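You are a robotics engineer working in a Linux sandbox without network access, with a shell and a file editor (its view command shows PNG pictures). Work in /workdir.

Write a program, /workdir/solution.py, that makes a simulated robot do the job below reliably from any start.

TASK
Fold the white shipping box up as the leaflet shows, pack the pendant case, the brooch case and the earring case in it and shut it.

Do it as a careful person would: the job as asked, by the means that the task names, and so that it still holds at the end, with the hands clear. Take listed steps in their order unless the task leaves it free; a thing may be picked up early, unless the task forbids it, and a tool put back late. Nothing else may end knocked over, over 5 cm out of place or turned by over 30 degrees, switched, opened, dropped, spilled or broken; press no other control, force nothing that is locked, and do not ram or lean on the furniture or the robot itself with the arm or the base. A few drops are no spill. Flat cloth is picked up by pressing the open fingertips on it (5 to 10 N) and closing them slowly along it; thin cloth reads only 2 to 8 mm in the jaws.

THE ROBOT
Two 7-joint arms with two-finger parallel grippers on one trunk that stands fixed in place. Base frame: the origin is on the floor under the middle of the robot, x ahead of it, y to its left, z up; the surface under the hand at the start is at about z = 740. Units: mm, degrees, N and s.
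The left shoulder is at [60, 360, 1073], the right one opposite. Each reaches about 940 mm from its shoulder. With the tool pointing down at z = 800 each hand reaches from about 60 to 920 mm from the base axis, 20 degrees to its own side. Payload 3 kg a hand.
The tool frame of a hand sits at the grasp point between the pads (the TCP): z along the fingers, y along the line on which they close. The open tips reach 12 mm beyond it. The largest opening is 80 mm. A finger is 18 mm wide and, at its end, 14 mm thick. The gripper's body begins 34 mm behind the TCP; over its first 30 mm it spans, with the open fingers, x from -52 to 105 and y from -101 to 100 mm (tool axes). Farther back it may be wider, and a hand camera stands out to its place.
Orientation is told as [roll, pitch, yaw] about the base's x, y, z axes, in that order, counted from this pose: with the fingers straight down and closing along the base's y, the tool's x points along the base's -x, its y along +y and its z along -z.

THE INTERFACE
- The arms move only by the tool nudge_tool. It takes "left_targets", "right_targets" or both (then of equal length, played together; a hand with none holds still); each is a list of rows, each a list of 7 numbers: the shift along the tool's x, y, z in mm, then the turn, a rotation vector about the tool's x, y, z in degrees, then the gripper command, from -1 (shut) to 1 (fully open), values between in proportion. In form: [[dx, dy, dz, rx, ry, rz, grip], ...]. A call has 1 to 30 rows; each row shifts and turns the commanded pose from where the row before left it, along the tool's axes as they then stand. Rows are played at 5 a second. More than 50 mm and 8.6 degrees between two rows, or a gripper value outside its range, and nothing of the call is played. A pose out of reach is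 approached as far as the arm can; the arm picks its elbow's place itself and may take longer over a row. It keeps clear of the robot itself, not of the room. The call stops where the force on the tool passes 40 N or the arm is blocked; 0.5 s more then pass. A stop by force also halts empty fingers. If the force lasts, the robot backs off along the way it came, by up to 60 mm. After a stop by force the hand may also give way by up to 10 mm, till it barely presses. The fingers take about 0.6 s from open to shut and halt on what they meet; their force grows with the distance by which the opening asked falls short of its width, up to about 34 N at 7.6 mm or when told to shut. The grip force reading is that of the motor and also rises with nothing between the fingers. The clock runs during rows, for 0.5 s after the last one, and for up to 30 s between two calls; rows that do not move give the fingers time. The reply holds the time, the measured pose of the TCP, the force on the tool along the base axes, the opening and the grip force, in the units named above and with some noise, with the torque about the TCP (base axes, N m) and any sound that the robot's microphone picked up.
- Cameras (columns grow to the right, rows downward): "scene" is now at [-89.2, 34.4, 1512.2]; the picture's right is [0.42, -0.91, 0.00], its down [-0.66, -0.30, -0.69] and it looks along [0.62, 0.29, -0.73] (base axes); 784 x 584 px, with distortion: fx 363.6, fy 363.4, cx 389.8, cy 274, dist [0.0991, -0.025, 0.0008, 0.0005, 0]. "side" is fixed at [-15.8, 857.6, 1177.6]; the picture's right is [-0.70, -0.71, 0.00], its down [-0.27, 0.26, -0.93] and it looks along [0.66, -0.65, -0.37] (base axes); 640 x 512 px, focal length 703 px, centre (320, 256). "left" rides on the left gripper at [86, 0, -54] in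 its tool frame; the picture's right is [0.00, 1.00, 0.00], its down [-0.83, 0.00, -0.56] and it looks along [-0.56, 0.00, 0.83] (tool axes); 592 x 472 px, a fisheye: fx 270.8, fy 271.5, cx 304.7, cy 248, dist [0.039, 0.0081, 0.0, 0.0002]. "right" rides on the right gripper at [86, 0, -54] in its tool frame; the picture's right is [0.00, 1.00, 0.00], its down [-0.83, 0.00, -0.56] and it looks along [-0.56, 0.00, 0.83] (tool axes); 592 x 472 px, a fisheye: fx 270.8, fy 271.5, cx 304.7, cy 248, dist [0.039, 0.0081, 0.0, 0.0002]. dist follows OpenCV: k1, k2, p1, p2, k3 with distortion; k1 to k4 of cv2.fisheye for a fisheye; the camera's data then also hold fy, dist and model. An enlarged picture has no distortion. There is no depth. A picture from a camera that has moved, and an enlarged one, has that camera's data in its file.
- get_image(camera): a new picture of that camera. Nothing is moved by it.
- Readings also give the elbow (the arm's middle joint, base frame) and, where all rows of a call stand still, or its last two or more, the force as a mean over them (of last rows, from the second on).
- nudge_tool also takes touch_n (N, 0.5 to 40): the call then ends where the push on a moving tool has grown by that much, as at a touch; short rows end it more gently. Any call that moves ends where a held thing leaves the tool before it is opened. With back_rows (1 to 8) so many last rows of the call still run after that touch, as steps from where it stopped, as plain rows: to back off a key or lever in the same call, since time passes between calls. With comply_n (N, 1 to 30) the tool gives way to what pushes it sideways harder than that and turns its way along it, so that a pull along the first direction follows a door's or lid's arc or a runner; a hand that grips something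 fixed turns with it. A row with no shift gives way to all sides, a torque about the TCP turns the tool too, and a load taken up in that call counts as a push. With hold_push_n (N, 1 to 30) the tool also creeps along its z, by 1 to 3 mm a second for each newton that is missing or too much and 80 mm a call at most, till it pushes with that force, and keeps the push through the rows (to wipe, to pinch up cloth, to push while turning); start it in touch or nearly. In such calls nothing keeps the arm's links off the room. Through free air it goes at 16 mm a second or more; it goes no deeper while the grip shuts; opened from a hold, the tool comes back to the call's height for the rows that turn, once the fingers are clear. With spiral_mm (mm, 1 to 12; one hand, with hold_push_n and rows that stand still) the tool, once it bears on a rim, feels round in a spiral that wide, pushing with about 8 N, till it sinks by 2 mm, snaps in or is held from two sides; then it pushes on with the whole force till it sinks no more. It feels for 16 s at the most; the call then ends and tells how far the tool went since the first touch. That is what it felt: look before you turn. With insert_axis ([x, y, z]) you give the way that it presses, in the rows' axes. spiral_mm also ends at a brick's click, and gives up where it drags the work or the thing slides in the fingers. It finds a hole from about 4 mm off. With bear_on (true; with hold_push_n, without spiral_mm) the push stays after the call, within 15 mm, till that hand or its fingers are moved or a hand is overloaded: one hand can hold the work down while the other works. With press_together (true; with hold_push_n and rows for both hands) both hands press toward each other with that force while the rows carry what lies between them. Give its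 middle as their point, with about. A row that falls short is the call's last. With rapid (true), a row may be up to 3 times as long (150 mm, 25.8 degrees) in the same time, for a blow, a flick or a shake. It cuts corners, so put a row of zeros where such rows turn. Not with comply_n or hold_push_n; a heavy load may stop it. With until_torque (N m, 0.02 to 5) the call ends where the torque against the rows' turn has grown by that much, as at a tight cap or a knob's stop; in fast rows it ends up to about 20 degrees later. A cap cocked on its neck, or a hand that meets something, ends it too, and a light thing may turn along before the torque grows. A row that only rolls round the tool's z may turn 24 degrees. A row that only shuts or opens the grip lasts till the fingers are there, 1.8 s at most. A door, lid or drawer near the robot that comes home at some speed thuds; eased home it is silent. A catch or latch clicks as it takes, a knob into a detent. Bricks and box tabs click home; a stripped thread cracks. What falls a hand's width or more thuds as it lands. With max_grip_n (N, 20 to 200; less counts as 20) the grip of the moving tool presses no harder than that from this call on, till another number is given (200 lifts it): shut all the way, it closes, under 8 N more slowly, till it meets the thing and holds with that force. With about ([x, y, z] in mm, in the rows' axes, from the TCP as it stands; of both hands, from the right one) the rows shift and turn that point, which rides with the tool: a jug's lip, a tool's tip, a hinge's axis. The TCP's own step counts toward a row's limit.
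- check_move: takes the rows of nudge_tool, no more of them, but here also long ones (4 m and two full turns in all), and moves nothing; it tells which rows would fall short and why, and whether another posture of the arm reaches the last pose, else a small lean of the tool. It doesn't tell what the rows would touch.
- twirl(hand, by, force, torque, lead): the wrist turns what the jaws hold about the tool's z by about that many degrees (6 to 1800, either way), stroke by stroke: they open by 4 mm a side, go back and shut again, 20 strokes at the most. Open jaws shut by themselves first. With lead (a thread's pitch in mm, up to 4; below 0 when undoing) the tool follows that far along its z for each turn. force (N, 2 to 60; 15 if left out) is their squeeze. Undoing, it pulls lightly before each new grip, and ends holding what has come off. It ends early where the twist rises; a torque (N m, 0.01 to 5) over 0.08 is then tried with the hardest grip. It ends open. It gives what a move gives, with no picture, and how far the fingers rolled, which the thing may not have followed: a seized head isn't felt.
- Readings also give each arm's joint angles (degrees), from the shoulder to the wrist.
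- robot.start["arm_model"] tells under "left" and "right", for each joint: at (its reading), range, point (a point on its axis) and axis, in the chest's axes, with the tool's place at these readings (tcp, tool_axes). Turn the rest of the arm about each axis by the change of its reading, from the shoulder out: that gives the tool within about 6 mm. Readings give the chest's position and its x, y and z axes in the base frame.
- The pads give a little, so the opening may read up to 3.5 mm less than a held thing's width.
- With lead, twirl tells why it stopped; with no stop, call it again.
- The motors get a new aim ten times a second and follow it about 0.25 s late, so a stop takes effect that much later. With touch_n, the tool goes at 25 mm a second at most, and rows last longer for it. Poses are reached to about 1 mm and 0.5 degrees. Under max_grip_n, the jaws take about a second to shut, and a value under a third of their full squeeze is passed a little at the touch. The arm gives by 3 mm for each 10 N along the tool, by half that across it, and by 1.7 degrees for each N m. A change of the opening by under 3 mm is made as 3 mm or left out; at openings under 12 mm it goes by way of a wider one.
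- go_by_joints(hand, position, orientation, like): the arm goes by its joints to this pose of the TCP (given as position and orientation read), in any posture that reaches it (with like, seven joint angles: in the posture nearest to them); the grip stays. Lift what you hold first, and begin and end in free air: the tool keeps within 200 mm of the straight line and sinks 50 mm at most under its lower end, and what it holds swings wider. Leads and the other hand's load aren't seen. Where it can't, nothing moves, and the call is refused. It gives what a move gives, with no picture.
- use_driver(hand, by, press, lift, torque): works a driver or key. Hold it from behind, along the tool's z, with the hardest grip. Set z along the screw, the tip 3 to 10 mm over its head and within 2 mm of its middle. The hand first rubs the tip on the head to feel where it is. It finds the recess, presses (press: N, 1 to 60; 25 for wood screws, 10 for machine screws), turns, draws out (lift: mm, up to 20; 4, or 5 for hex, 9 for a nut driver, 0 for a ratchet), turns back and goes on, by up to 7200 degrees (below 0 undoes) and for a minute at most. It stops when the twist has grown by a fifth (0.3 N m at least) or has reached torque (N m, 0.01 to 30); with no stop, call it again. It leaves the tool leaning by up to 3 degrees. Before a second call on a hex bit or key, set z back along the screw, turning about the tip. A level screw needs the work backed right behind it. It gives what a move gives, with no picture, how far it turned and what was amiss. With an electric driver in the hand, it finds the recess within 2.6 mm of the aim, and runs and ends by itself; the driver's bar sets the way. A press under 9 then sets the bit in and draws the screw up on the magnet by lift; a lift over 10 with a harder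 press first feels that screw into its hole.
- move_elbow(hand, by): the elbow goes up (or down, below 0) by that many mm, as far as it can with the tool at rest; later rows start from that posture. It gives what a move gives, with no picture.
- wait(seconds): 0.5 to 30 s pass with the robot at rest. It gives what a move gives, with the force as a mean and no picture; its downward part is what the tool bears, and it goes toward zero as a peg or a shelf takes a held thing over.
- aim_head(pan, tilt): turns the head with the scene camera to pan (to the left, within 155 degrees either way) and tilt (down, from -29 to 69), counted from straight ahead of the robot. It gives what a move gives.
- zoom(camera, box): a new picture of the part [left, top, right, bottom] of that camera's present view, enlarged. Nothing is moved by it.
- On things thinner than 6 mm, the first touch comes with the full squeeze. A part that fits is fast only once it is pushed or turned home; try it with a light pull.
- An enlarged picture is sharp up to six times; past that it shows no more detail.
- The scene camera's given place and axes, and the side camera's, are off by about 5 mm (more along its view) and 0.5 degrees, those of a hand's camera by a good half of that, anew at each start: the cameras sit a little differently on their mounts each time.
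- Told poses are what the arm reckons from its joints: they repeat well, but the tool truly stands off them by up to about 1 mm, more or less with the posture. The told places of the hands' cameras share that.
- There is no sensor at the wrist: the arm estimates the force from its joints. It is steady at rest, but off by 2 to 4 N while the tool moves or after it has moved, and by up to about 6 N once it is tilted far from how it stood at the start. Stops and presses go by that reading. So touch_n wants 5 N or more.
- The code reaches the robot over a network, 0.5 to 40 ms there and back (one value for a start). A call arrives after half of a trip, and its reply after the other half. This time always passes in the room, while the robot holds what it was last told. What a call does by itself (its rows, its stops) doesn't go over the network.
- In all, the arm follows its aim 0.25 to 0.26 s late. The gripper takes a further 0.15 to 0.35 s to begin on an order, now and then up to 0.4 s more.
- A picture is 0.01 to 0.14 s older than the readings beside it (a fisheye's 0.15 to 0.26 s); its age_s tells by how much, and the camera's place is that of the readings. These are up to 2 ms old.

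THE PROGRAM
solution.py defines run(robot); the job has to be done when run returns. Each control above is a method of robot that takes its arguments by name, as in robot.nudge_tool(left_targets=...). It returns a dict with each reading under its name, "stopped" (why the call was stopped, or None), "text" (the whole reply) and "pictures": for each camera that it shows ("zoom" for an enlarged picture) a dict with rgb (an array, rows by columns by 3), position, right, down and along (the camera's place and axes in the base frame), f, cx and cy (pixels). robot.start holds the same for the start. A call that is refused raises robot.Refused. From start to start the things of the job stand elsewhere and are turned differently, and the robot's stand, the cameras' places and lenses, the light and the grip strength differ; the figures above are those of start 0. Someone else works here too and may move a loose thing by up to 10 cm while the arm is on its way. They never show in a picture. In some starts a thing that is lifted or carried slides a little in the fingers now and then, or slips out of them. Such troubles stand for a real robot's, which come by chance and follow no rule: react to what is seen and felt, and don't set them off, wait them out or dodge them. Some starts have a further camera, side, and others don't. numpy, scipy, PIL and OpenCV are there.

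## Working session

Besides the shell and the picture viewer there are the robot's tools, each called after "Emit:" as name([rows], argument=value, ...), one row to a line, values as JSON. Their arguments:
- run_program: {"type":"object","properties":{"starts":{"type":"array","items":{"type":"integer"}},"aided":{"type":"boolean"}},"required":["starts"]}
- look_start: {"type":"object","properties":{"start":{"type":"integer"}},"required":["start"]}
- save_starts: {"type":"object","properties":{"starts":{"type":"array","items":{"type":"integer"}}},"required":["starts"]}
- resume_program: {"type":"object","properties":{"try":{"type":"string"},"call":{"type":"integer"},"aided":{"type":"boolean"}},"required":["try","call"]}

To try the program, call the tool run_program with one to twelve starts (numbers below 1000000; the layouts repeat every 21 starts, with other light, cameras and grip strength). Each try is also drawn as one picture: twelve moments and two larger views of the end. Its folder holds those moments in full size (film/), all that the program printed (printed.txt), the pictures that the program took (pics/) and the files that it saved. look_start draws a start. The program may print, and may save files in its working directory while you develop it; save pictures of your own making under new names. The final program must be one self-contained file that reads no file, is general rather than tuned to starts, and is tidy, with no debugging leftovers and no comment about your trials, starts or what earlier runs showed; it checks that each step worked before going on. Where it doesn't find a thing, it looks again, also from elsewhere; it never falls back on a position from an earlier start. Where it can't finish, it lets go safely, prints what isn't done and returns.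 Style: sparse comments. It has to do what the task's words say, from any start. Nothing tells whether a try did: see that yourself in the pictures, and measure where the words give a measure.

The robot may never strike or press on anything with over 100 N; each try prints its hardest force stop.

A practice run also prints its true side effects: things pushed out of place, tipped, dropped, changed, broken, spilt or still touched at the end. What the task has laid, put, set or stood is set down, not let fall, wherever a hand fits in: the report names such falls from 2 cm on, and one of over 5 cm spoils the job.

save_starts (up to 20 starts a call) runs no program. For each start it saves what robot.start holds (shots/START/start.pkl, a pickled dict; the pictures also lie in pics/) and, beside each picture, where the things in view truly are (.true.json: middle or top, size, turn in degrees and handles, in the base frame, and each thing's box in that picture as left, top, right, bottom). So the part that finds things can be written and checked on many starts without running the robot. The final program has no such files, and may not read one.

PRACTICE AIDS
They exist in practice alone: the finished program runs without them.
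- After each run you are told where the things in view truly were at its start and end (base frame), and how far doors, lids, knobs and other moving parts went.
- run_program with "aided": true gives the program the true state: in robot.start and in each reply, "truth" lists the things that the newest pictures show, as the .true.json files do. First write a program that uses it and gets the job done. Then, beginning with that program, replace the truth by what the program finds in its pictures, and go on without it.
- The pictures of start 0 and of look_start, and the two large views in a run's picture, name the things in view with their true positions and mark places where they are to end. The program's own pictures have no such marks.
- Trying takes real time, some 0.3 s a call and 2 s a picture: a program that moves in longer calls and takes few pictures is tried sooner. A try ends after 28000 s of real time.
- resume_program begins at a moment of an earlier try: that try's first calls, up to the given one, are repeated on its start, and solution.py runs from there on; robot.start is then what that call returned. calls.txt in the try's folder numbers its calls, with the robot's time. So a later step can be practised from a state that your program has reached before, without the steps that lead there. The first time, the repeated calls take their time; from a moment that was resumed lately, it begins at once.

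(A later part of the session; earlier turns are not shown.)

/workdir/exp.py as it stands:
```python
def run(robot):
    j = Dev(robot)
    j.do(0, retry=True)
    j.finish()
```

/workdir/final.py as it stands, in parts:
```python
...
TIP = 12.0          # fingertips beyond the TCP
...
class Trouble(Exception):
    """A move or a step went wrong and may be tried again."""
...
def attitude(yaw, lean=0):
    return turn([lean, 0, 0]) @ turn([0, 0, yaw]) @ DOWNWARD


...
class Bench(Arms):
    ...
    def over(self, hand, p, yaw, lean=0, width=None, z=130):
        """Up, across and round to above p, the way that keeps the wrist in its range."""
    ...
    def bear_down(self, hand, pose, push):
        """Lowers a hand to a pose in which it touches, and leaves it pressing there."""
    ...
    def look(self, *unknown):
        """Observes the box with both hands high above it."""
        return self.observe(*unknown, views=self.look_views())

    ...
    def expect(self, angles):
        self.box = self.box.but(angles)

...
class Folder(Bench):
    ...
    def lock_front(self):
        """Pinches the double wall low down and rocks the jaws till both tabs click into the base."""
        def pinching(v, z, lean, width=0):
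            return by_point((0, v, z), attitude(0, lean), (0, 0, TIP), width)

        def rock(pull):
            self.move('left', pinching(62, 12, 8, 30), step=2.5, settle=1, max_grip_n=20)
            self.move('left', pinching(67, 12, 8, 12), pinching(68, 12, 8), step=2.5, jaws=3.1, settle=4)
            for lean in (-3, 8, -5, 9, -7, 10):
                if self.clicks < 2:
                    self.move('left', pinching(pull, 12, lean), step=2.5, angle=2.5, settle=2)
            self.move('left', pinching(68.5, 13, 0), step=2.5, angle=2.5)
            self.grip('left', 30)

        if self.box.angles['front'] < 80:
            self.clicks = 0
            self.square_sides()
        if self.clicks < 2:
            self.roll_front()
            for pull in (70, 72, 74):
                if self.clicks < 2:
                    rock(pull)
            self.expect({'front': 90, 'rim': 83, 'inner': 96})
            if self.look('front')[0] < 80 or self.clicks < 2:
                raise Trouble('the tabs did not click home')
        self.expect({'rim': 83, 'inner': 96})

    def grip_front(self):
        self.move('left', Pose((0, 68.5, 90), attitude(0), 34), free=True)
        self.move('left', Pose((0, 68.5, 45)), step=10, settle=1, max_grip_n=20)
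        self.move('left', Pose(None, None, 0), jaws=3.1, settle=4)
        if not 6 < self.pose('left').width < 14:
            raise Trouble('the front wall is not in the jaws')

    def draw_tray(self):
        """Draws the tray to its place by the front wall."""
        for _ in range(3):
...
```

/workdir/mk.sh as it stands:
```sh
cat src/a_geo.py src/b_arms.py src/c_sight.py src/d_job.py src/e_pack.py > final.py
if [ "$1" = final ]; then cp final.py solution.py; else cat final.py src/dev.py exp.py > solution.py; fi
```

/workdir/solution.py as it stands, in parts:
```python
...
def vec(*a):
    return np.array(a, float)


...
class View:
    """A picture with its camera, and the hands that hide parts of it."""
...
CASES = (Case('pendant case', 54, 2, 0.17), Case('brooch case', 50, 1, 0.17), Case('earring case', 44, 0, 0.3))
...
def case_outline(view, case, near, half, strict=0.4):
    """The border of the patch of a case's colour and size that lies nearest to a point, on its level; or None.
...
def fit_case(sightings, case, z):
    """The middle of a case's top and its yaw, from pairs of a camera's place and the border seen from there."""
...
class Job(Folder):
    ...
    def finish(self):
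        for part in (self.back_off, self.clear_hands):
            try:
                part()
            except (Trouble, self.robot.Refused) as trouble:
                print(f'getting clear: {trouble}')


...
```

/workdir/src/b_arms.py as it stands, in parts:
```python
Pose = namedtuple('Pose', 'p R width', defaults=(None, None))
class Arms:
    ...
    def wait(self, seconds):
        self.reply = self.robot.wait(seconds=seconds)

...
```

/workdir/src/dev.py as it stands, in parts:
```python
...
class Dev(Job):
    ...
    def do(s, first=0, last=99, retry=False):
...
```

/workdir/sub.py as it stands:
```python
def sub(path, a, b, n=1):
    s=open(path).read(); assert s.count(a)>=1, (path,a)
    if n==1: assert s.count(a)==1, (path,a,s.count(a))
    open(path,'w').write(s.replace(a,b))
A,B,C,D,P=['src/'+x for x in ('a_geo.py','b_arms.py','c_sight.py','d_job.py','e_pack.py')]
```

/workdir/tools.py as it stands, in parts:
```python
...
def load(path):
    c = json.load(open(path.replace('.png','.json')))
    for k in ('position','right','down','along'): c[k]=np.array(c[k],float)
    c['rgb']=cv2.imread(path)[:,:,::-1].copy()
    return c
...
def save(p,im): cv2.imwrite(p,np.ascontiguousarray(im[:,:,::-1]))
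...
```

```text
truly, parts that move: white shipping box back wall turns from 90 (shut) to 0 (open) degrees: -0 at the start, -1.5 to 90.6 on the way, 87.5 at the end; white shipping box lid turns from 90 (shut) to 0 (open) degrees: 0 at the start, -2.5 to 93.7 on the way, 93.7 at the end; white shipping box left back ear turns from 90 (shut) to 0 (open) degrees: 0 at the start, -27.8 to 158.4 on the way, 89.4 at the end; white shipping box left lid wing turns from 90 (shut) to 0 (open) degrees: 0 at the start, 0 to 158.7 on the way, 94.3 at the end; white shipping box lid flap turns from 90 (shut) to 0 (open) degrees: 0 at the start, 0 to 110.3 on the way, 86 at the end; white shipping box left side turns from 90 (shut) to 0 (open) degrees: 0 at the start, 0 to 148.1 on the way, 89.6 at the end; white shipping box right lid wing turns from 90 (shut) to 0 (open) degrees: 0 at the start, 0 to 157.8 on the way, 93.7 at the end; white shipping box right back ear turns from 90 (shut) to 0 (open) degrees: 0 at the start, -19.2 to 156.7 on the way, 89.6 at the end
The box is folded, packed and shut.

start 63: the program ran to its end; ended at 990 s after 623 calls; force stops 0; side effects: none; picture: runs/089_start63/film.png
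truly, at the start (base frame, mm): white shipping box middle [670.0, 120.0, 741.0], turned -180.0 degrees; pendant case middle [551.0, 537.0, 756.0], turned 163.0 degrees; white shipping box inside top [670.0, 118.0, 743.0], turned -180.0 degrees; brooch case middle [534.0, 454.0, 756.0], turned 168.0 degrees; earring case middle [516.0, 372.0, 756.0], turned 173.0 degrees; order board middle [534.0, 454.0, 743.0], turned 168.0 degrees; white shipping box right lid wing middle [560.0, -70.0, 741.0], turned to 0.0 degrees (shut 90.0, open 0.0); white shipping box right back ear middle [550.0, 24.0, 741.0], turned to 0.0 degrees (shut 90.0, open 0.0); white shipping box back wall middle [670.0, 24.0, 741.0], turned to -0.0 degrees (shut 90.0, open 0.0); white shipping box lid middle [670.0, -67.0, 741.0], turned to 0.0 degrees (shut 90.0, open 0.0); white shipping box right side middle [549.0, 120.0, 741.0], turned to 0.0 degrees (shut 90.0, open 0.0); white shipping box lid flap middle [670.0, -153.0, 741.0], turned to 0.0 degrees (shut 90.0, open 0.0); white shipping box left lid wing middle [780.0, -70.0, 741.0], turned to 0.0 degrees (shut 90.0, open 0.0); white shipping box left back ear middle [790.0, 24.0, 741.0], turned to 0.0 degrees (shut 90.0, open 0.0); white shipping box right front ear middle [549.0, 217.0, 741.0], turned to -0.0 degrees (shut 90.0, open 0.0); white shipping box left side middle [791.0, 120.0, 741.0], turned to 0.0 degrees (shut 90.0, open 0.0)
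truly, at the end (base frame, mm): white shipping box middle [503.0, 116.0, 741.0], turned -180.0 degrees; pendant case middle [448.0, 114.0, 753.0], turned 179.0 degrees; white shipping box inside top [503.0, 115.0, 743.0], turned -180.0 degrees; brooch case middle [506.0, 114.0, 753.0], turned 179.0 degrees; earring case middle [562.0, 114.0, 753.0], turned -180.0 degrees; white shipping box wall top middle [503.0, 185.0, 790.0], turned to 83.0 degrees (shut 90.0, open 0.0); white shipping box front wall middle [503.0, 188.0, 766.0], turned to 89.4 degrees (shut 90.0, open 0.0); white shipping box inner wall middle [503.0, 181.0, 767.0], turned to 96.0 degrees (shut 90.0, open 0.0); white shipping box lid flap middle [503.0, 177.0, 766.0], turned to 85.6 degrees (shut 90.0, open 0.0); white shipping box right front ear middle [435.0, 185.0, 766.0], turned to 89.6 degrees (shut 90.0, open 0.0); white shipping box left front ear middle [570.0, 185.0, 766.0], turned to 89.6 degrees (shut 90.0, open 0.0); white shipping box lid middle [503.0, 109.0, 788.0], turned to 94.1 degrees (shut 90.0, open 0.0); white shipping box back wall middle [503.0, 44.0, 766.0], turned to 87.5 degrees (shut 90.0, open 0.0); white shipping box right back ear middle [433.0, 48.0, 766.0], turned to 89.6 degrees (shut 90.0, open 0.0); white shipping box left back ear middle [573.0, 48.0, 766.0], turned to 89.4 degrees (shut 90.0, open 0.0); white shipping box right lid wing middle [411.0, 112.0, 769.0], turned to 92.5 degrees (shut 90.0, open 0.0)
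truly, parts that move: white shipping box right lid wing turns from 90 (shut) to 0 (open) degrees: 0 at the start, 0 to 156.2 on the way, 92.5 at the end; white shipping box right back ear turns from 90 (shut) to 0 (open) degrees: 0 at the start, -19.2 to 158 on the way, 89.6 at the end; white shipping box back wall turns from 90 (shut) to 0 (open) degrees: -0 at the start, -1.1 to 90.6 on the way, 87.5 at the end; white shipping box lid turns from 90 (shut) to 0 (open) degrees: 0 at the start, -2.5 to 94.1 on the way, 94.1 at the end; white shipping box right side turns from 90 (shut) to 0 (open) degrees: 0 at the start, 0 to 144.6 on the way, 89.5 at the end; white shipping box lid flap turns from 90 (shut) to 0 (open) degrees: 0 at the start, 0 to 107.6 on the way, 85.6 at the end; white shipping box left lid wing turns from 90 (shut) to 0 (open) degrees: 0 at the start, 0 to 159.9 on the way, 94.7 at the end; white shipping box left back ear turns from 90 (shut) to 0 (open) degrees: 0 at the start, -28.2 to 161.9 on the way, 89.4 at the end
packing the earring case: the earring case has moved
The box is folded, packed and shut.

start 64: the program ran to its end; ended at 969 s after 607 calls; force stops 0; side effects: none; picture: runs/089_start64/film.png
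truly, at the start (base frame, mm): white shipping box middle [670.0, 120.0, 741.0], turned -180.0 degrees; pendant case middle [622.0, 509.0, 756.0], turned -140.0 degrees; white shipping box inside top [670.0, 118.0, 743.0], turned -180.0 degrees; brooch case middle [682.0, 449.0, 756.0], turned -135.0 degrees; earring case middle [742.0, 391.0, 756.0], turned -130.0 degrees; white shipping box right back ear middle [550.0, 24.0, 741.0], turned to 0.0 degrees (shut 90.0, open 0.0); white shipping box right lid wing middle [560.0, -70.0, 741.0], turned to 0.0 degrees (shut 90.0, open 0.0); white shipping box right side middle [549.0, 120.0, 741.0], turned to 0.0 degrees (shut 90.0, open 0.0); white shipping box back wall middle [670.0, 24.0, 741.0], turned to -0.0 degrees (shut 90.0, open 0.0); white shipping box lid middle [670.0, -67.0, 741.0], turned to 0.0 degrees (shut 90.0, open 0.0); order board middle [682.0, 449.0, 743.0], turned -135.0 degrees; white shipping box lid flap middle [670.0, -153.0, 741.0], turned to 0.0 degrees (shut 90.0, open 0.0); white shipping box right front ear middle [549.0, 217.0, 741.0], turned to -0.0 degrees (shut 90.0, open 0.0); white shipping box inner wall middle [670.0, 270.0, 741.0], turned to 0.0 degrees (shut 90.0, open 0.0); white shipping box wall top middle [670.0, 243.0, 741.0], turned to -0.0 degrees (shut 90.0, open 0.0); white shipping box left lid wing middle [780.0, -70.0, 741.0], turned to 0.0 degrees (shut 90.0, open 0.0)
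truly, at the end (base frame, mm): white shipping box middle [502.0, 118.0, 741.0], turned 180.0 degrees; pendant case middle [447.0, 113.0, 753.0], turned 179.0 degrees; white shipping box inside top [502.0, 116.0, 743.0], turned 180.0 degrees; brooch case middle [508.0, 112.0, 753.0], turned -91.0 degrees; earring case middle [560.0, 112.0, 753.0], turned -91.0 degrees; white shipping box wall top middle [502.0, 186.0, 790.0], turned to 83.5 degrees (shut 90.0, open 0.0); white shipping box front wall middle [502.0, 189.0, 766.0], turned to 89.4 degrees (shut 90.0, open 0.0); white shipping box inner wall middle [502.0, 182.0, 767.0], turned to 95.6 degrees (shut 90.0, open 0.0); white shipping box lid flap middle [502.0, 178.0, 766.0], turned to 85.7 degrees (shut 90.0, open 0.0); white shipping box right front ear middle [435.0, 186.0, 766.0], turned to 89.6 degrees (shut 90.0, open 0.0); white shipping box left front ear middle [570.0, 186.0, 766.0], turned to 89.6 degrees (shut 90.0, open 0.0); white shipping box lid middle [502.0, 110.0, 788.0], turned to 94.0 degrees (shut 90.0, open 0.0); white shipping box back wall middle [502.0, 45.0, 766.0], turned to 87.5 degrees (shut 90.0, open 0.0); white shipping box right back ear middle [433.0, 49.0, 766.0], turned to 89.6 degrees (shut 90.0, open 0.0); white shipping box left back ear middle [572.0, 49.0, 766.0], turned to 89.6 degrees (shut 90.0, open 0.0); white shipping box right lid wing middle [411.0, 113.0, 770.0], turned to 92.7 degrees (shut 90.0, open 0.0)
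truly, parts that move: white shipping box right back ear turns from 90 (shut) to 0 (open) degrees: 0 at the start, -19.2 to 157.9 on the way, 89.6 at the end; white shipping box right lid wing turns from 90 (shut) to 0 (open) degrees: 0 at the start, 0 to 157 on the way, 92.7 at the end; white shipping box right side turns from 90 (shut) to 0 (open) degrees: 0 at the start, 0 to 144.5 on the way, 89.5 at the end; white shipping box back wall turns from 90 (shut) to 0 (open) degrees: -0 at the start, -0.8 to 90.6 on the way, 87.5 at the end; white shipping box lid turns from 90 (shut) to 0 (open) degrees: 0 at the start, -2.5 to 94 on the way, 94 at the end; white shipping box lid flap turns from 90 (shut) to 0 (open) degrees: 0 at the start, 0 to 108.4 on the way, 85.7 at the end; white shipping box right front ear turns from 90 (shut) to 0 (open) degrees: -0 at the start, -18.9 to 140.2 on the way, 89.6 at the end; white shipping box inner wall turns from 90 (shut) to 0 (open) degrees: 0 at the start, 0 to 109.5 on the way, 95.6 at the end
The box is folded, packed and shut.
```

```bash
cd /workdir; cp solution.py old/solution_089.py; ls runs/089_start55 runs/089_start55/film; python3 - <<'E'
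from PIL import Image
import glob
ims=[]
for s in range(55,65):
    im=Image.open(f'runs/089_start{s}/film.png').convert('RGB')
    f=sorted(glob.glob(f'runs/089_start{s}/pics/*_left.png'))[-1]
    g=sorted(glob.glob(f'runs/089_start{s}/pics/*_right.png'))[-1]
    ims+= [Image.open(f).convert('RGB').resize((370,295)),Image.open(g).convert('RGB').resize((370,295))]
W=Image.new('RGB',(370*4,295*5))
for i,im in enumerate(ims): W.paste(im,(370*(i%4),295*(i//4)))
W.save('v/a.png')
E
python3 - <<'E'
import glob,pickle
for r in sorted(glob.glob('/workdir/runs/080_start*')):
    out=[]
    for f in sorted(glob.glob(r+'/obs*.pkl')):
        T=pickle.load(open(f,'rb'))[5]
        if 'rim' in T and T['rim'].get('now',0)>60: out.append(f"{f[-7:-4]}:{T['rim']['now']:.0f}")
    print(r[-7:],' '.join(out))
E
```

```text
runs/089_start55:
calls.txt
film
film.png
pics
printed.txt
solution.py

runs/089_start55/film:
00_0s.png
01_35s.png
02_75s.png
03_113s.png
04_161s.png
05_241s.png
06_339s.png
07_471s.png
08_652s.png
09_771s.png
10_901s.png
11_1029s.png
start43 067:80 069:80 071:80 073:80 075:80 077:80 079:80 081:80 083:80 085:80 087:83 089:84 091:84 093:84 095:84 097:84 099:84 101:84 103:84 105:84 111:84 118:84 125:84 132:84 134:88
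start45 069:80 071:80 073:80 075:80 077:80 079:80 081:80 083:80 085:80 087:80 089:80 091:80 093:80 095:80 097:80 099:80 101:80 103:80 105:80 107:80 113:80 120:80 127:80 134:80 136:80
start46 067:80 069:80 071:80 073:80 075:80 077:80 079:80 081:80 083:80 085:80 087:80 089:80 091:81 093:81 095:81 097:81 099:81 101:81 103:81 108:81 110:81 112:81 114:81 116:81 118:81 120:81 122:81 124:81 130:81 137:81 144:81 151:81 153:81
start47 067:80 069:80 071:80 073:80 075:80 077:83 079:83 081:83 083:83 085:83 087:83 089:83 091:83 093:83 096:83 098:83 100:83 102:83 104:83 106:83 108:83 110:83 112:83 114:83 120:83 126:83 132:83 139:83 146:83 148:83
start48 069:79 071:79 073:79 075:79 077:79 079:82 081:82 083:82 085:82 087:82 089:88 091:88 093:88 095:88 097:88 099:88 101:88 103:88 105:88 107:88 113:88 120:88 134:88 136:88
start49 069:80 071:80 073:80 075:80 077:80 079:80 081:80 083:80 085:80 087:80 089:80 091:80 093:81 095:81 097:81 099:81 101:81 103:81 105:81 107:81 109:81 111:81 113:81 115:81 121:81 128:81 142:81 144:82
start51 067:80 069:80 071:80 073:80 075:80 077:81 079:81 081:81 083:81 085:81 087:85 089:85 091:85 093:85 095:85 097:85 099:85 101:85 103:85 105:85 111:85 118:85 132:85 134:90
start52 067:80 069:80 071:80 073:80 075:80 077:82 079:82 081:82 083:82 085:82 087:82 089:82 091:82 093:82 095:82 097:82 099:82 101:82 103:82 105:82 111:82 118:82 125:82 132:82 134:82
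start53 075:79 077:79 079:80 081:80 083:80 085:80 087:80 089:80 091:80 093:80 095:80 097:80 099:80 101:80 103:80 108:80 110:80 112:80 114:80 116:80 118:80 120:80 122:80 124:80 130:80 137:80 151:80 153:81
start54 067:80 069:80 071:80 073:80 075:80 077:85 079:85 081:85 083:85 085:85 087:85 089:85 091:85 093:85 095:85 097:85 099:85 101:85 103:85 105:85 132:85 134:85
```

View /workdir/v/a.png

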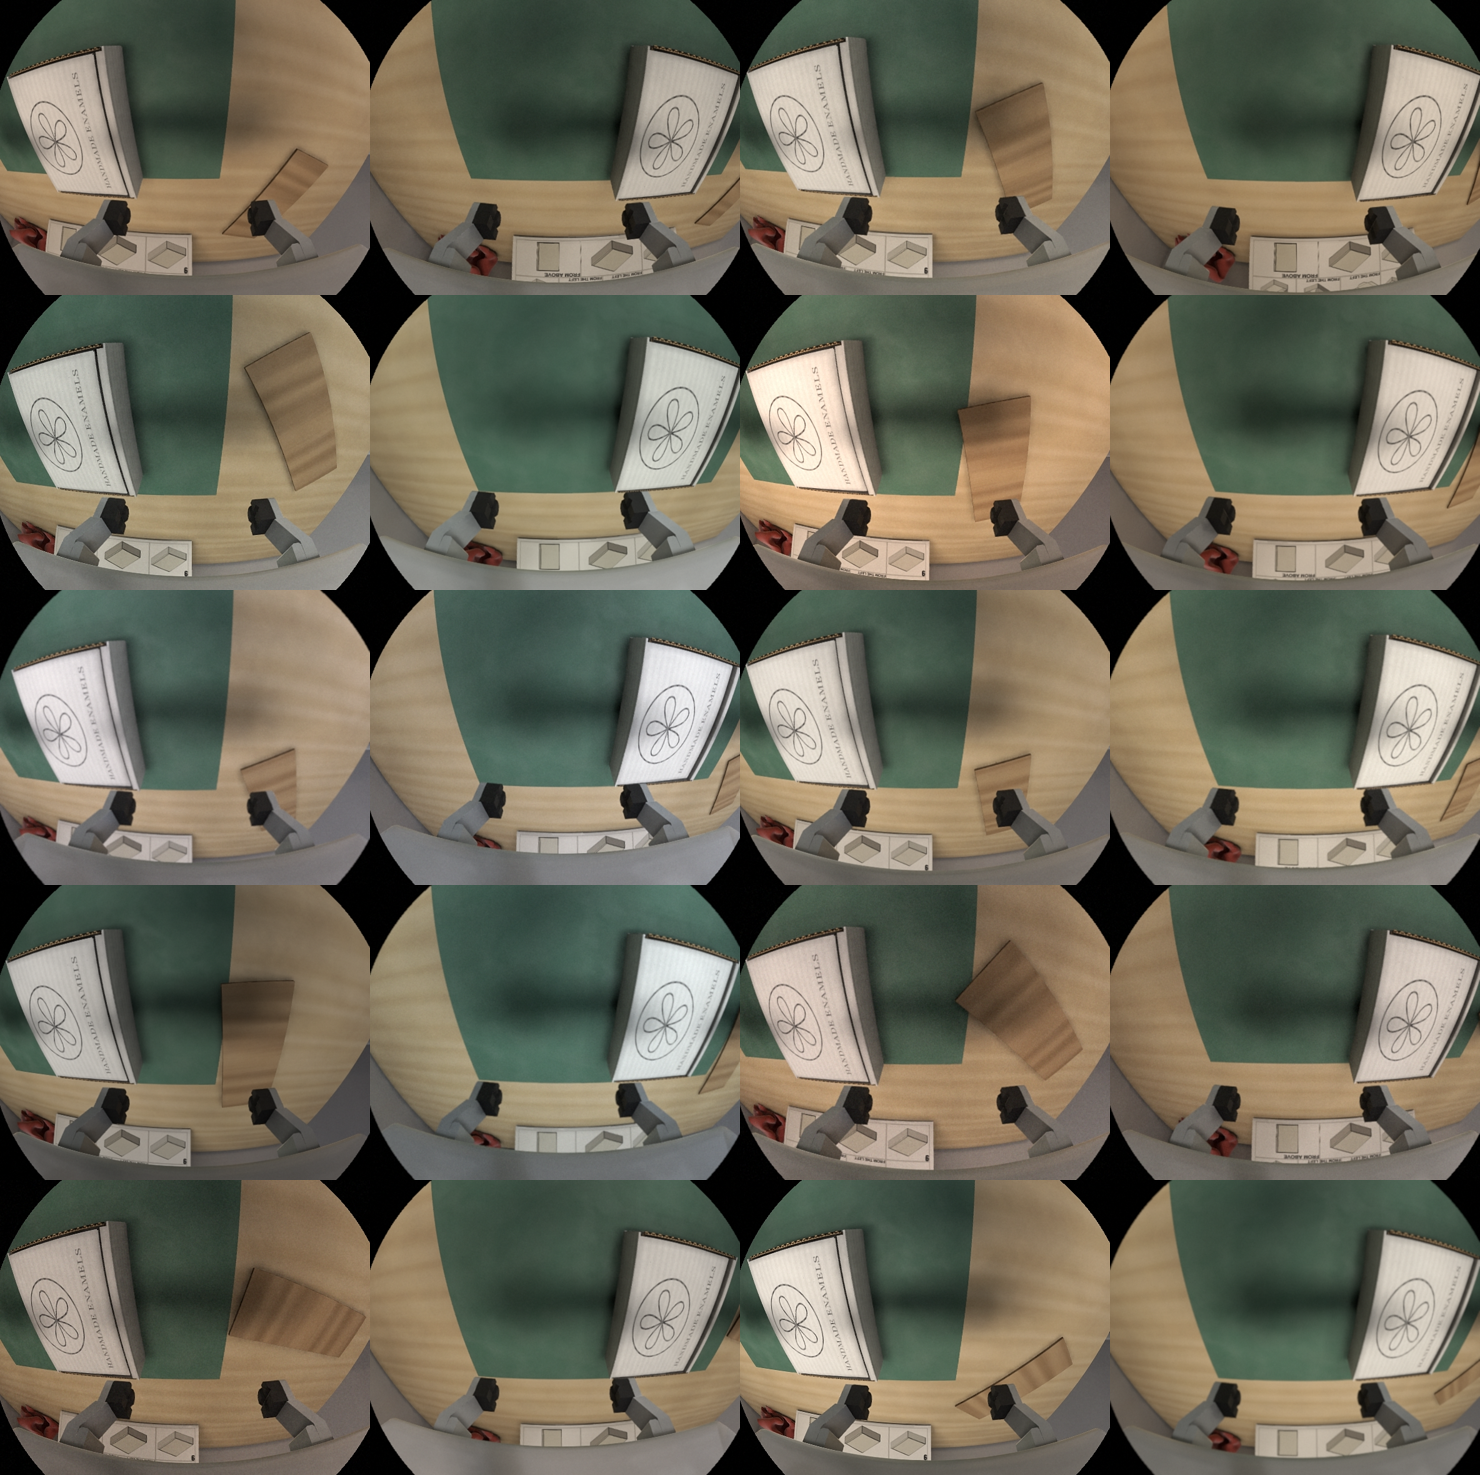

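```bash
cd /workdir; head -c 600 runs/089_start55/calls.txt; echo; grep -n -i "stop" runs/089_start56/calls.txt runs/089_start61/calls.txt | cut -c1-300; ls runs/089_start55/pics | head -40 | tr '\n' ' '; cat rs.py; cat runs/089_start55/pics/*_left.json | head -c 700
```

```text
1 1.3 s nudge_tool
2 3.0 s nudge_tool
3 3.7 s nudge_tool
4 4.7 s aim_head
5 4.7 s get_image
6 7.0 s nudge_tool
7 9.3 s nudge_tool
8 10.3 s wait
9 10.3 s get_image
10 10.3 s get_image
11 14.7 s nudge_tool
12 16.8 s nudge_tool
13 21.5 s nudge_tool
14 22.8 s nudge_tool
15 24.1 s nudge_tool
16 25.1 s wait
17 25.1 s get_image
18 25.1 s get_image
19 27.1 s nudge_tool
20 28.1 s wait
21 28.1 s get_image
22 28.1 s get_image
23 31.2 s nudge_tool
24 32.2 s wait
25 32.2 s get_image
26 32.3 s get_image
27 35.2 s nudge_tool
28 36.2 s wait
29 36.2 s get_image
30 36.2 s get_image
31 39.5 s nudge_tool
32 40.9 
000_left.json 000_left.png 000_right.json 000_right.png 000_scene.json 000_scene.png 000_side.json 000_side.png 005_scene.json 005_scene.png 010_left.json 010_left.png 011_right.json 011_right.png 020_left.json 020_left.png 021_right.json 021_right.png 025_left.json 025_left.png 026_right.json 026_right.png 029_left.json 029_left.png 030_right.json 030_right.png 034_left.json 034_left.png 035_right.json 035_right.png 042_left.json 042_left.png 043_right.json 043_right.png 048_left.json 048_left.png 049_right.json 049_right.png 069_left.json 069_left.png # python3 rs.py RUN STEP 'body'  -> exp.py that restores the state at that step; prints the call to resume from
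import sys, ast, re
run, step, body = sys.argv[1], int(sys.argv[2]), sys.argv[3]
line = [l for l in open(f'runs/{run}/states.txt') if l.startswith(f'{step} ')][-1]
_, n, t, rest = line.split(' ', 3)
i = rest.rindex(') [') + 1
calls = [l.split() for l in open(f'runs/{run}/calls.txt') if l[0].isdigit()]
call = [c[0] for c in calls if abs(float(c[1]) - float(t)) < 0.06][-1]
open('exp.py', 'w').write(f"def run(robot):\n    j = Dev(robot)\n    j.restore({rest[:i]}, {rest[i:].strip()})\n" + ''.join('    ' + l + '\n' for l in body.split('\n')))
import os; os.system('sh mk.sh && python3 -c "import solution"'); print('resume', run, call)
{"position": [381.3, 423.5, 1066.6], "right": [-0.0018, 1.0, -0.0019], "down": [0.828, 0.0026, 0.5607], "along": [0.5607, -0.0006, -0.828], "f": 270.8, "cx": 304.7, "cy": 248.0, "fy": 271.5, "dist": [0.039, 0.0081, 0.0, 0.0002], "model": "fisheye", "age_s": 0.169}{"position": [546.1, 291.5, 1035.1], "right": [0.0049, 1.0, 0.0023], "down": [0.8269, -0.0053, 0.5623], "along": [0.5623, -0.0009, -0.8269], "f": 270.8, "cx": 304.7, "cy": 248.0, "fy": 271.5, "dist": [0.039, 0.0081, 0.0, 0.0002], "model": "fisheye", "age_s": 0.184}{"position": [403.9, 190.1, 984.7], "right": [0.0024, 1.0, -0.0024], "down": [0.8274, -0.0007, 0.5616], "along": [0.5616, -0.0033, -0.8274], "f": 270.8, "cx": 304.7, "cy":
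```

```bash
cd /workdir; python3 - <<'E'
import glob,json,numpy as np
from PIL import Image
from solution import *
for s in (58,63):
    print(s)
    for f in sorted(glob.glob(f'runs/089_start{s}/pics/*_left.png'))[-34:]:
        c=json.load(open(f[:-3]+'json')); c['rgb']=np.array(Image.open(f).convert('RGB'))
        v=View(c,'left')
        b=case_outline(v,CASES[2],vec(560,380,766),220,0.7)
        if b is not None: print(' ',f[-12:-9],np.round(c['position']),fit_case([(v.origin,b)],CASES[2],766).round(1))
E
grep -n "" runs/089_start56/calls.txt | sed -n 1,3p; grep -h "raising\|stopped" runs/080_start47/printed.txt runs/080_start53/printed.txt | cut -c1-150; grep -B6 -A2 "stopped in" runs/080_start47/log.txt runs/080_start53/log.txt | cut -d- -f2- | cut -c1-220 | grep -v "left the" | head -60
```

```text
58
  532 [ 454.  399. 1025.] [522.2 361.6 765.6  19.9]
  562 [363. 115. 895.] [524.6 365.5 767.2  20.6]
  567 [523. 361. 945.] [521.8 362.1 766.8  20. ]
  570 [522. 362. 865.] [522.  362.  768.2  20.1]
  573 [520. 362. 842.] [522.  361.9 768.8  20. ]
  598 [443. 332. 949.] [524.7 363.  762.   19.9]
  601 [444. 335. 865.] [551.5 378.5 765.2  19.6]
  607 [ 407.  286. 1035.] [550.8 379.6 762.4  19.5]
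  612 [ 454.  398. 1026.] [548.4 377.1 764.9  19.6]
  615 [469. 348. 948.] [549.9 377.9 763.1  19.5]
  618 [468. 350. 866.] [551.2 378.3 764.4  19.4]
  621 [467. 350. 843.] [549.6 377.7 767.   19.5]
  626 [468. 349. 819.] [549.4 378.  767.8  19.4]
63
  492 [415. 215. 925.] [515.2 380.3 765.   82.8]
  518 [ 405.  285. 1035.] [514.7 378.2 763.2  82.5]
  523 [ 453.  399. 1025.] [512.6 376.4 766.3  82.6]
  526 [469. 563. 947.] [514.1 373.7 765.5  82.6]
  529 [470. 562. 866.] [514.8 371.5 765.5  82.6]
  532 [469. 561. 842.] [514.1 375.3 767.8  83. ]
  558 [450. 473. 945.] [514.3 374.6 765.2  82.6]
  561 [452. 470. 866.] [515.  374.  766.6  82.6]
  564 [449. 470. 842.] [514.9 374.2 766.7  82.5]
  569 [450. 471. 818.] [514.8 374.  767.2  82.7]
  589 [431. 383. 949.] [515.8 376.5 762.2  83. ]
  592 [432. 382. 866.] [512.2 407.5 766.4  81.9]
  598 [ 405.  287. 1035.] [511.5 408.5 764.3  81.9]
  604 [ 454.  400. 1025.] [510.2 406.5 765.7  81.7]
  607 [428. 414. 948.] [512.4 406.6 763.9  81.9]
  610 [430. 414. 866.] [513.2 406.3 765.1  82. ]
  613 [428. 414. 842.] [512.8 406.2 766.7  82. ]
  618 [428. 414. 820.] [511.4 406.4 768.   82.3]
1:1 1.0 s nudge_tool
2:2 2.7 s nudge_tool
3:3 3.8 s aim_head
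folding the wings and the flap: stopped in row 5 (right hand): the force on the tool passed its limit at 40 N (the readings are from after the stop); 
raising the sides: stopped in row 9 (left hand): the force on the tool passed its limit at 40 N (the readings are from after the stop); the commanded 
248 433.8 wait:wait l[0.9 170.2 149.9]F[-1 -1 -1]w59.8g0 r[0.4 -98.2 129.8]F[1 -0 0]w79.8g0 
251 435.5 bear_down:5 l[1 171 149.9]F[-0 -0 -1]w59.8g0 R[0.1 -98.4 22.9]F[0 0 3]w79.8g0 
252 437.6 bear_down:8 l[1 171.1 150.2]F[0 -0 -1]w59.8g0 R[-0.1 -97.9 16.7]F[-5 -2 24]w79.8g0 
253 438.6 wait:wait l[1 171.1 150.2]F[0 -0 -1]w59.8g0 r[-0.1 -97.9 16.7]F[-5 -2 24]w79.8g0 
256 440.1 roll_front:4 L[-0.1 172.1 89.6]F[1 -2 0]w59.8g0 r[-0.2 -98.3 16.7]F[-5 -2 24]w79.8g0 
257 446.6 roll_front:29 L[1.2 55.2 57.5]F[1 2 4]w46.4g0 r[-0.2 -98.3 16.7]F[-4 -2 24]w79.8g0 
259 451.9 _take_stop:4 l[1.6 60.5 31.7]F[-1 -0 2]w26.7g4 R[-0.1 -98.6 16.6]F[-6 -2 26]w79.6g0 
260 452.9 roll_front:2 L[1.6 60.6 31.3]F[0 2 8]w26.5g3 r[0 -98.6 16.6]F[-6 -2 26]w79.6g0 
-
373 629.0 bear_down:5 L[-0.5 -142 22.9]F[1 -2 -2]w80.0g0 r[-140.1 -250.5 130.2]F[0 -1 1]w0.0g33 
374 631.1 bear_down:8 L[-0.7 -142.1 16.7]F[-5 0 25]w80.0g0 r[-140.5 -250.5 130.5]F[0 -1 1]w0.0g32 
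375 632.2 wait:wait l[-0.7 -142.1 16.7]F[-5 0 25]w80.0g0 r[-140.5 -250.4 130.5]F[1 -1 1]w0.0g32 
378 634.0 over:2 l[-0.2 -140.9 16.7]F[-5 0 26]w80.0g0 R[-153.9 -205 129.8]F[1 -1 2]w0.0g32 
379 635.5 start_flap:5 l[-0.2 -140.9 16.7]F[-5 -0 25]w80.0g0 R[-151.8 -205.5 18.2]F[0 0 1]w0.0g32 
380 637.0 start_flap:5 l[-0.2 -140.9 16.7]F[-4 -0 25]w80.0g0 R[-151.8 -205.2 12 ]F[2 -1 2]w0.0g33 
140.2 17.3]F[-1 1 7]w80.0g0 R[-147.7 -205.4 12.9]F[-1 -2 1]w10.1g0 stopped in row 5 (right hand): the force on the tool passed its limit at 40 
382 640.0 _take_stop:5 L[0.1 -140.7 16.8]F[-5 3 29]w79.8g0 r[-147.4 -204.9 12.1]F[0 -1 1]w0.0g0 
383 642.1 back_off:8 l[0.1 -140.7 16.8]F[-5 3 29]w79.8g0 R[-147.9 -204.7 52.3]F[1 -2 1]w0.0g0 
-
49 62.1 over:4 l[12 25.5 16.9]F[-7 4 27]w80.0g0 R[-165.4 -25.8 130.1]F[0 0 -1]w0.0g14 
50 63.6 start_flap:5 l[12.1 25.5 17 ]F[-6 4 26]w80.0g0 R[-164.1 -25 19.2]F[2 -1 0]w0.0g14 
51 65.1 start_flap:5 l[12.1 25.5 16.9]F[-7 4 27]w80.0g0 R[-164 -25.3 12.2]F[1 1 -1]w0.0g14 
52 66.7 start_flap:5 l[12.1 25.5 16.9]F[-6 4 26]w80.0g0 R[-157.8 -25.9 12.7]F[0 0 -1]w0.0g14 
53 67.8 start_flap:3 l[12.2 25.5 17 ]F[-6 4 26]w80.0g0 R[-156.1 -25 12.5]F[0 -0 -0]w0.0g14 
54 68.9 start_flap:3 l[12.2 25.5 17 ]F[-6 4 26]w80.0g0 R[-155.8 -25.1 12.5]F[-4 0 2]w0.0g15 
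151.5 -26.1 25.2]F[-0 -1 -1]w0.0g14 stopped in row 9 (left hand): the force on the tool passed its limit at 40 
56 72.7 _take_stop:5 L[14.6 25.3 17 ]F[1 1 27]w80.0g0 r[-151.6 -26.1 25.2]F[0 -1 -1]w0.0g14 
57 75.6 back_off:8 l[14.6 25.3 17 ]F[1 1 27]w80.0g0 R[-151.4 -25.5 64.7]F[-0 -0 -1]w0.0g14 
-
284 476.4 wait:wait l[0.9 169.7 150.2]F[0 0 1]w60.1g0 r[0.1 -97.8 130.3]F[1 1 -1]w80.0g0 
287 478.1 bear_down:5 l[1.6 170.6 150.3]F[-1 -0 -0]w60.1g0 R[-0 -97.9 23.2]F[2 1 -0]w80.0g0 
288 480.2 bear_down:8 l[1.1 170.7 150.5]F[-0 -0 0]w60.1g0 R[0.4 -97.7 16.9]F[-5 -1 21]w80.0g0 
289 481.2 wait:wait l[1.1 170.7 150.5]F[-0 -0 0]w60.1g0 r[0.4 -97.7 16.9]F[-5 -1 21]w80.0g0 
292 482.7 roll_front:4 L[0.2 171.5 90.8]F[1 0 1]w60.1g0 r[0.3 -97.5 16.9]F[-5 -1 22]w80.0g0 
293 489.1 roll_front:29 L[0.1 54.8 56.8]F[1 2 4]w46.8g0 r[0.4 -97.5 16.9]F[-5 -0 21]w80.0g0 
295 494.6 _take_stop:5 l[1.2 60.8 31 ]F[1 -2 2]w25.7g5 R[0.6 -97.8 16.9]F[-6 -1 24]w80.0g0 
296 495.5 roll_front:2 L[1.2 60.8 30.9]F[2 2 8]w25.7g4 r[0.6 -97.8 16.9]F[-6 -1 24]w80.0g0 
```

```bash
cd /workdir; python3 - <<'E'
from sub import *
sub(D, """            if self.look('front')[0] < 80 or self.clicks < 2:
                raise Trouble('the tabs did not click home')
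        self.expect({'rim': 83, 'inner': 96})
""", """            if self.look('front')[0] < 80 or self.clicks < 2:
                raise Trouble('the tabs did not click home')
            self.press_rim()
        self.expect({'rim': 88, 'inner': 91})

    def press_rim(self):
        \"\"\"The tabs catch while the wall's top still slants; this seats them fully.\"\"\"
        pose = Pose(vec(0, 68.5, 51 + TIP), attitude(-90), 80)
        self.over('left', pose.p, -90, width=80)
        self.bear_down('left', pose, 24)
        self.wait(1)
        self.over('left', (0, 68.5), 0, z=150)
""")
E
python3 rs.py 080_start45 7 "j.clicks = 2
j.true('before', 'rim', 'inner', 'front')
j.press_rim()
j.true('after', 'rim', 'inner', 'front')
j.do(7, 7, retry=True)
j.true('later', 'rim', 'inner', 'front')"
```

```text
resume 080_start45 281
```

Emit:
resume_program(try="080_start45", call=281, aided=true)

```text
start 45: the program ran to its end; ended at 631 s after 104 calls; force stops 0; side effects: order box roll is still touched; picture: runs/090_start45/film.png
truly, at the start (base frame, mm): white shipping box middle [670.0, 120.0, 741.0], turned -180.0 degrees; pendant case middle [506.0, 445.0, 756.0], turned -104.0 degrees; white shipping box inside top [670.0, 118.0, 743.0], turned -180.0 degrees; brooch case middle [590.0, 432.0, 756.0], turned -99.0 degrees; earring case middle [672.0, 420.0, 756.0], turned -94.0 degrees; white shipping box right back ear middle [550.0, 24.0, 741.0], turned to 0.0 degrees (shut 90.0, open 0.0); white shipping box right lid wing middle [560.0, -70.0, 741.0], turned to 0.0 degrees (shut 90.0, open 0.0); white shipping box back wall middle [670.0, 24.0, 741.0], turned to -0.0 degrees (shut 90.0, open 0.0); white shipping box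 lid middle [670.0, -67.0, 741.0], turned to 0.0 degrees (shut 90.0, open 0.0); white shipping box right side middle [549.0, 120.0, 741.0], turned to 0.0 degrees (shut 90.0, open 0.0); white shipping box lid flap middle [670.0, -153.0, 741.0], turned to 0.0 degrees (shut 90.0, open 0.0); white shipping box right front ear middle [549.0, 217.0, 741.0], turned to -0.0 degrees (shut 90.0, open 0.0); white shipping box left lid wing middle [780.0, -70.0, 741.0], turned to 0.0 degrees (shut 90.0, open 0.0); order board middle [590.0, 432.0, 743.0], turned -99.0 degrees; white shipping box left back ear middle [790.0, 24.0, 741.0], turned to 0.0 degrees (shut 90.0, open 0.0); white shipping box front wall middle [670.0, 215.0, 741.0], turned to -0.0 degrees (shut 90.0, open 0.0)
truly, at the end (base frame, mm): white shipping box middle [500.0, 116.0, 742.0], turned -180.0 degrees; pendant case middle [506.0, 445.0, 756.0], turned -104.0 degrees; white shipping box inside top [500.0, 114.0, 743.0], turned -180.0 degrees; brooch case middle [590.0, 432.0, 756.0], turned -99.0 degrees; earring case middle [672.0, 420.0, 756.0], turned -94.0 degrees; white shipping box wall top middle [500.0, 184.0, 790.0], turned to 85.8 degrees (shut 90.0, open 0.0); white shipping box inner wall middle [500.0, 181.0, 766.0], turned to 93.3 degrees (shut 90.0, open 0.0); white shipping box front wall middle [500.0, 188.0, 766.0], turned to 89.4 degrees (shut 90.0, open 0.0); white shipping box left front ear middle [568.0, 184.0, 766.0], turned to 89.6 degrees (shut 90.0, open 0.0); white shipping box right front ear middle [433.0, 184.0, 766.0], turned to 89.6 degrees (shut 90.0, open 0.0); white shipping box lid flap middle [501.0, -104.0, 871.0], turned to 36.1 degrees (shut 90.0, open 0.0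); white shipping box left side middle [597.0, 116.0, 766.0], turned to 89.1 degrees (shut 90.0, open 0.0); white shipping box right side middle [404.0, 116.0, 766.0], turned to 89.1 degrees (shut 90.0, open 0.0); white shipping box right back ear middle [431.0, 48.0, 766.0], turned to 91.3 degrees (shut 90.0, open 0.0); white shipping box left back ear middle [570.0, 48.0, 766.0], turned to 90.6 degrees (shut 90.0, open 0.0); white shipping box right lid wing middle [390.0, -49.0, 814.0], turned to 0.1 degrees (shut 90.0, open 0.0)
truly, parts that move: white shipping box right back ear turns from 90 (shut) to 0 (open) degrees: 0 at the start, -18.4 to 158.2 on the way, 91.3 at the end; white shipping box right lid wing turns from 90 (shut) to 0 (open) degrees: 0 at the start, 0 to 0.1 on the way, 0.1 at the end; white shipping box back wall turns from 90 (shut) to 0 (open) degrees: -0 at the start, -1.3 to 37.5 on the way, 37.5 at the end; white shipping box lid turns from 90 (shut) to 0 (open) degrees: 0 at the start, 0 to 11.1 on the way, 0.4 at the end; white shipping box right side turns from 90 (shut) to 0 (open) degrees: 0 at the start, 0 to 144.2 on the way, 89.1 at the end; white shipping box lid flap turns from 90 (shut) to 0 (open) degrees: 0 at the start, 0 to 67.4 on the way, 36.1 at the end; white shipping box right front ear turns from 90 (shut) to 0 (open) degrees: -0 at the start, -18.1 to 141 on the way, 89.6 at the end; white shipping box left lid wing turns from 90 (shut) to 0 (open) degrees: 0 at the start, 0 to 0.1 on the way, 0.1 at the end
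  # 481 before [-10.9 169.9 240.1] [-1. -0. -2.] w30.5 g0  fr=89.5 in=99.1 ri=79.9
  # 493 after [  0.   68.3 149.9] [-2.  0. -2.] w80.0 g0  fr=89.4 in=91.7 ri=87.5
  # 630 later [-0.6 72.6 65. ] [-4. -2. 20.] w80.0 g0  fr=89.4 in=93.3 ri=85.8
```

```bash
cd /workdir; python3 - <<'E'
from sub import *
sub(D, "self.bear_down('left', pose, 24)", "self.bear_down('left', pose, 28)")
E
cat > exp.py <<'E'
def run(robot):
    j = Dev(robot)
    j.do(0, retry=True)
    j.finish()
E
sh mk.sh final; python3 -c "import solution; print('ok')"; diff old/solution_089.py solution.py
```

```text
ok
1009c1009,1018
<         self.expect({'rim': 83, 'inner': 96})
---
>             self.press_rim()
>         self.expect({'rim': 88, 'inner': 91})
> 
>     def press_rim(self):
>         """The tabs catch while the wall's top still slants; this seats them fully."""
>         pose = Pose(vec(0, 68.5, 51 + TIP), attitude(-90), 80)
>         self.over('left', pose.p, -90, width=80)
>         self.bear_down('left', pose, 28)
>         self.wait(1)
>         self.over('left', (0, 68.5), 0, z=150)
```

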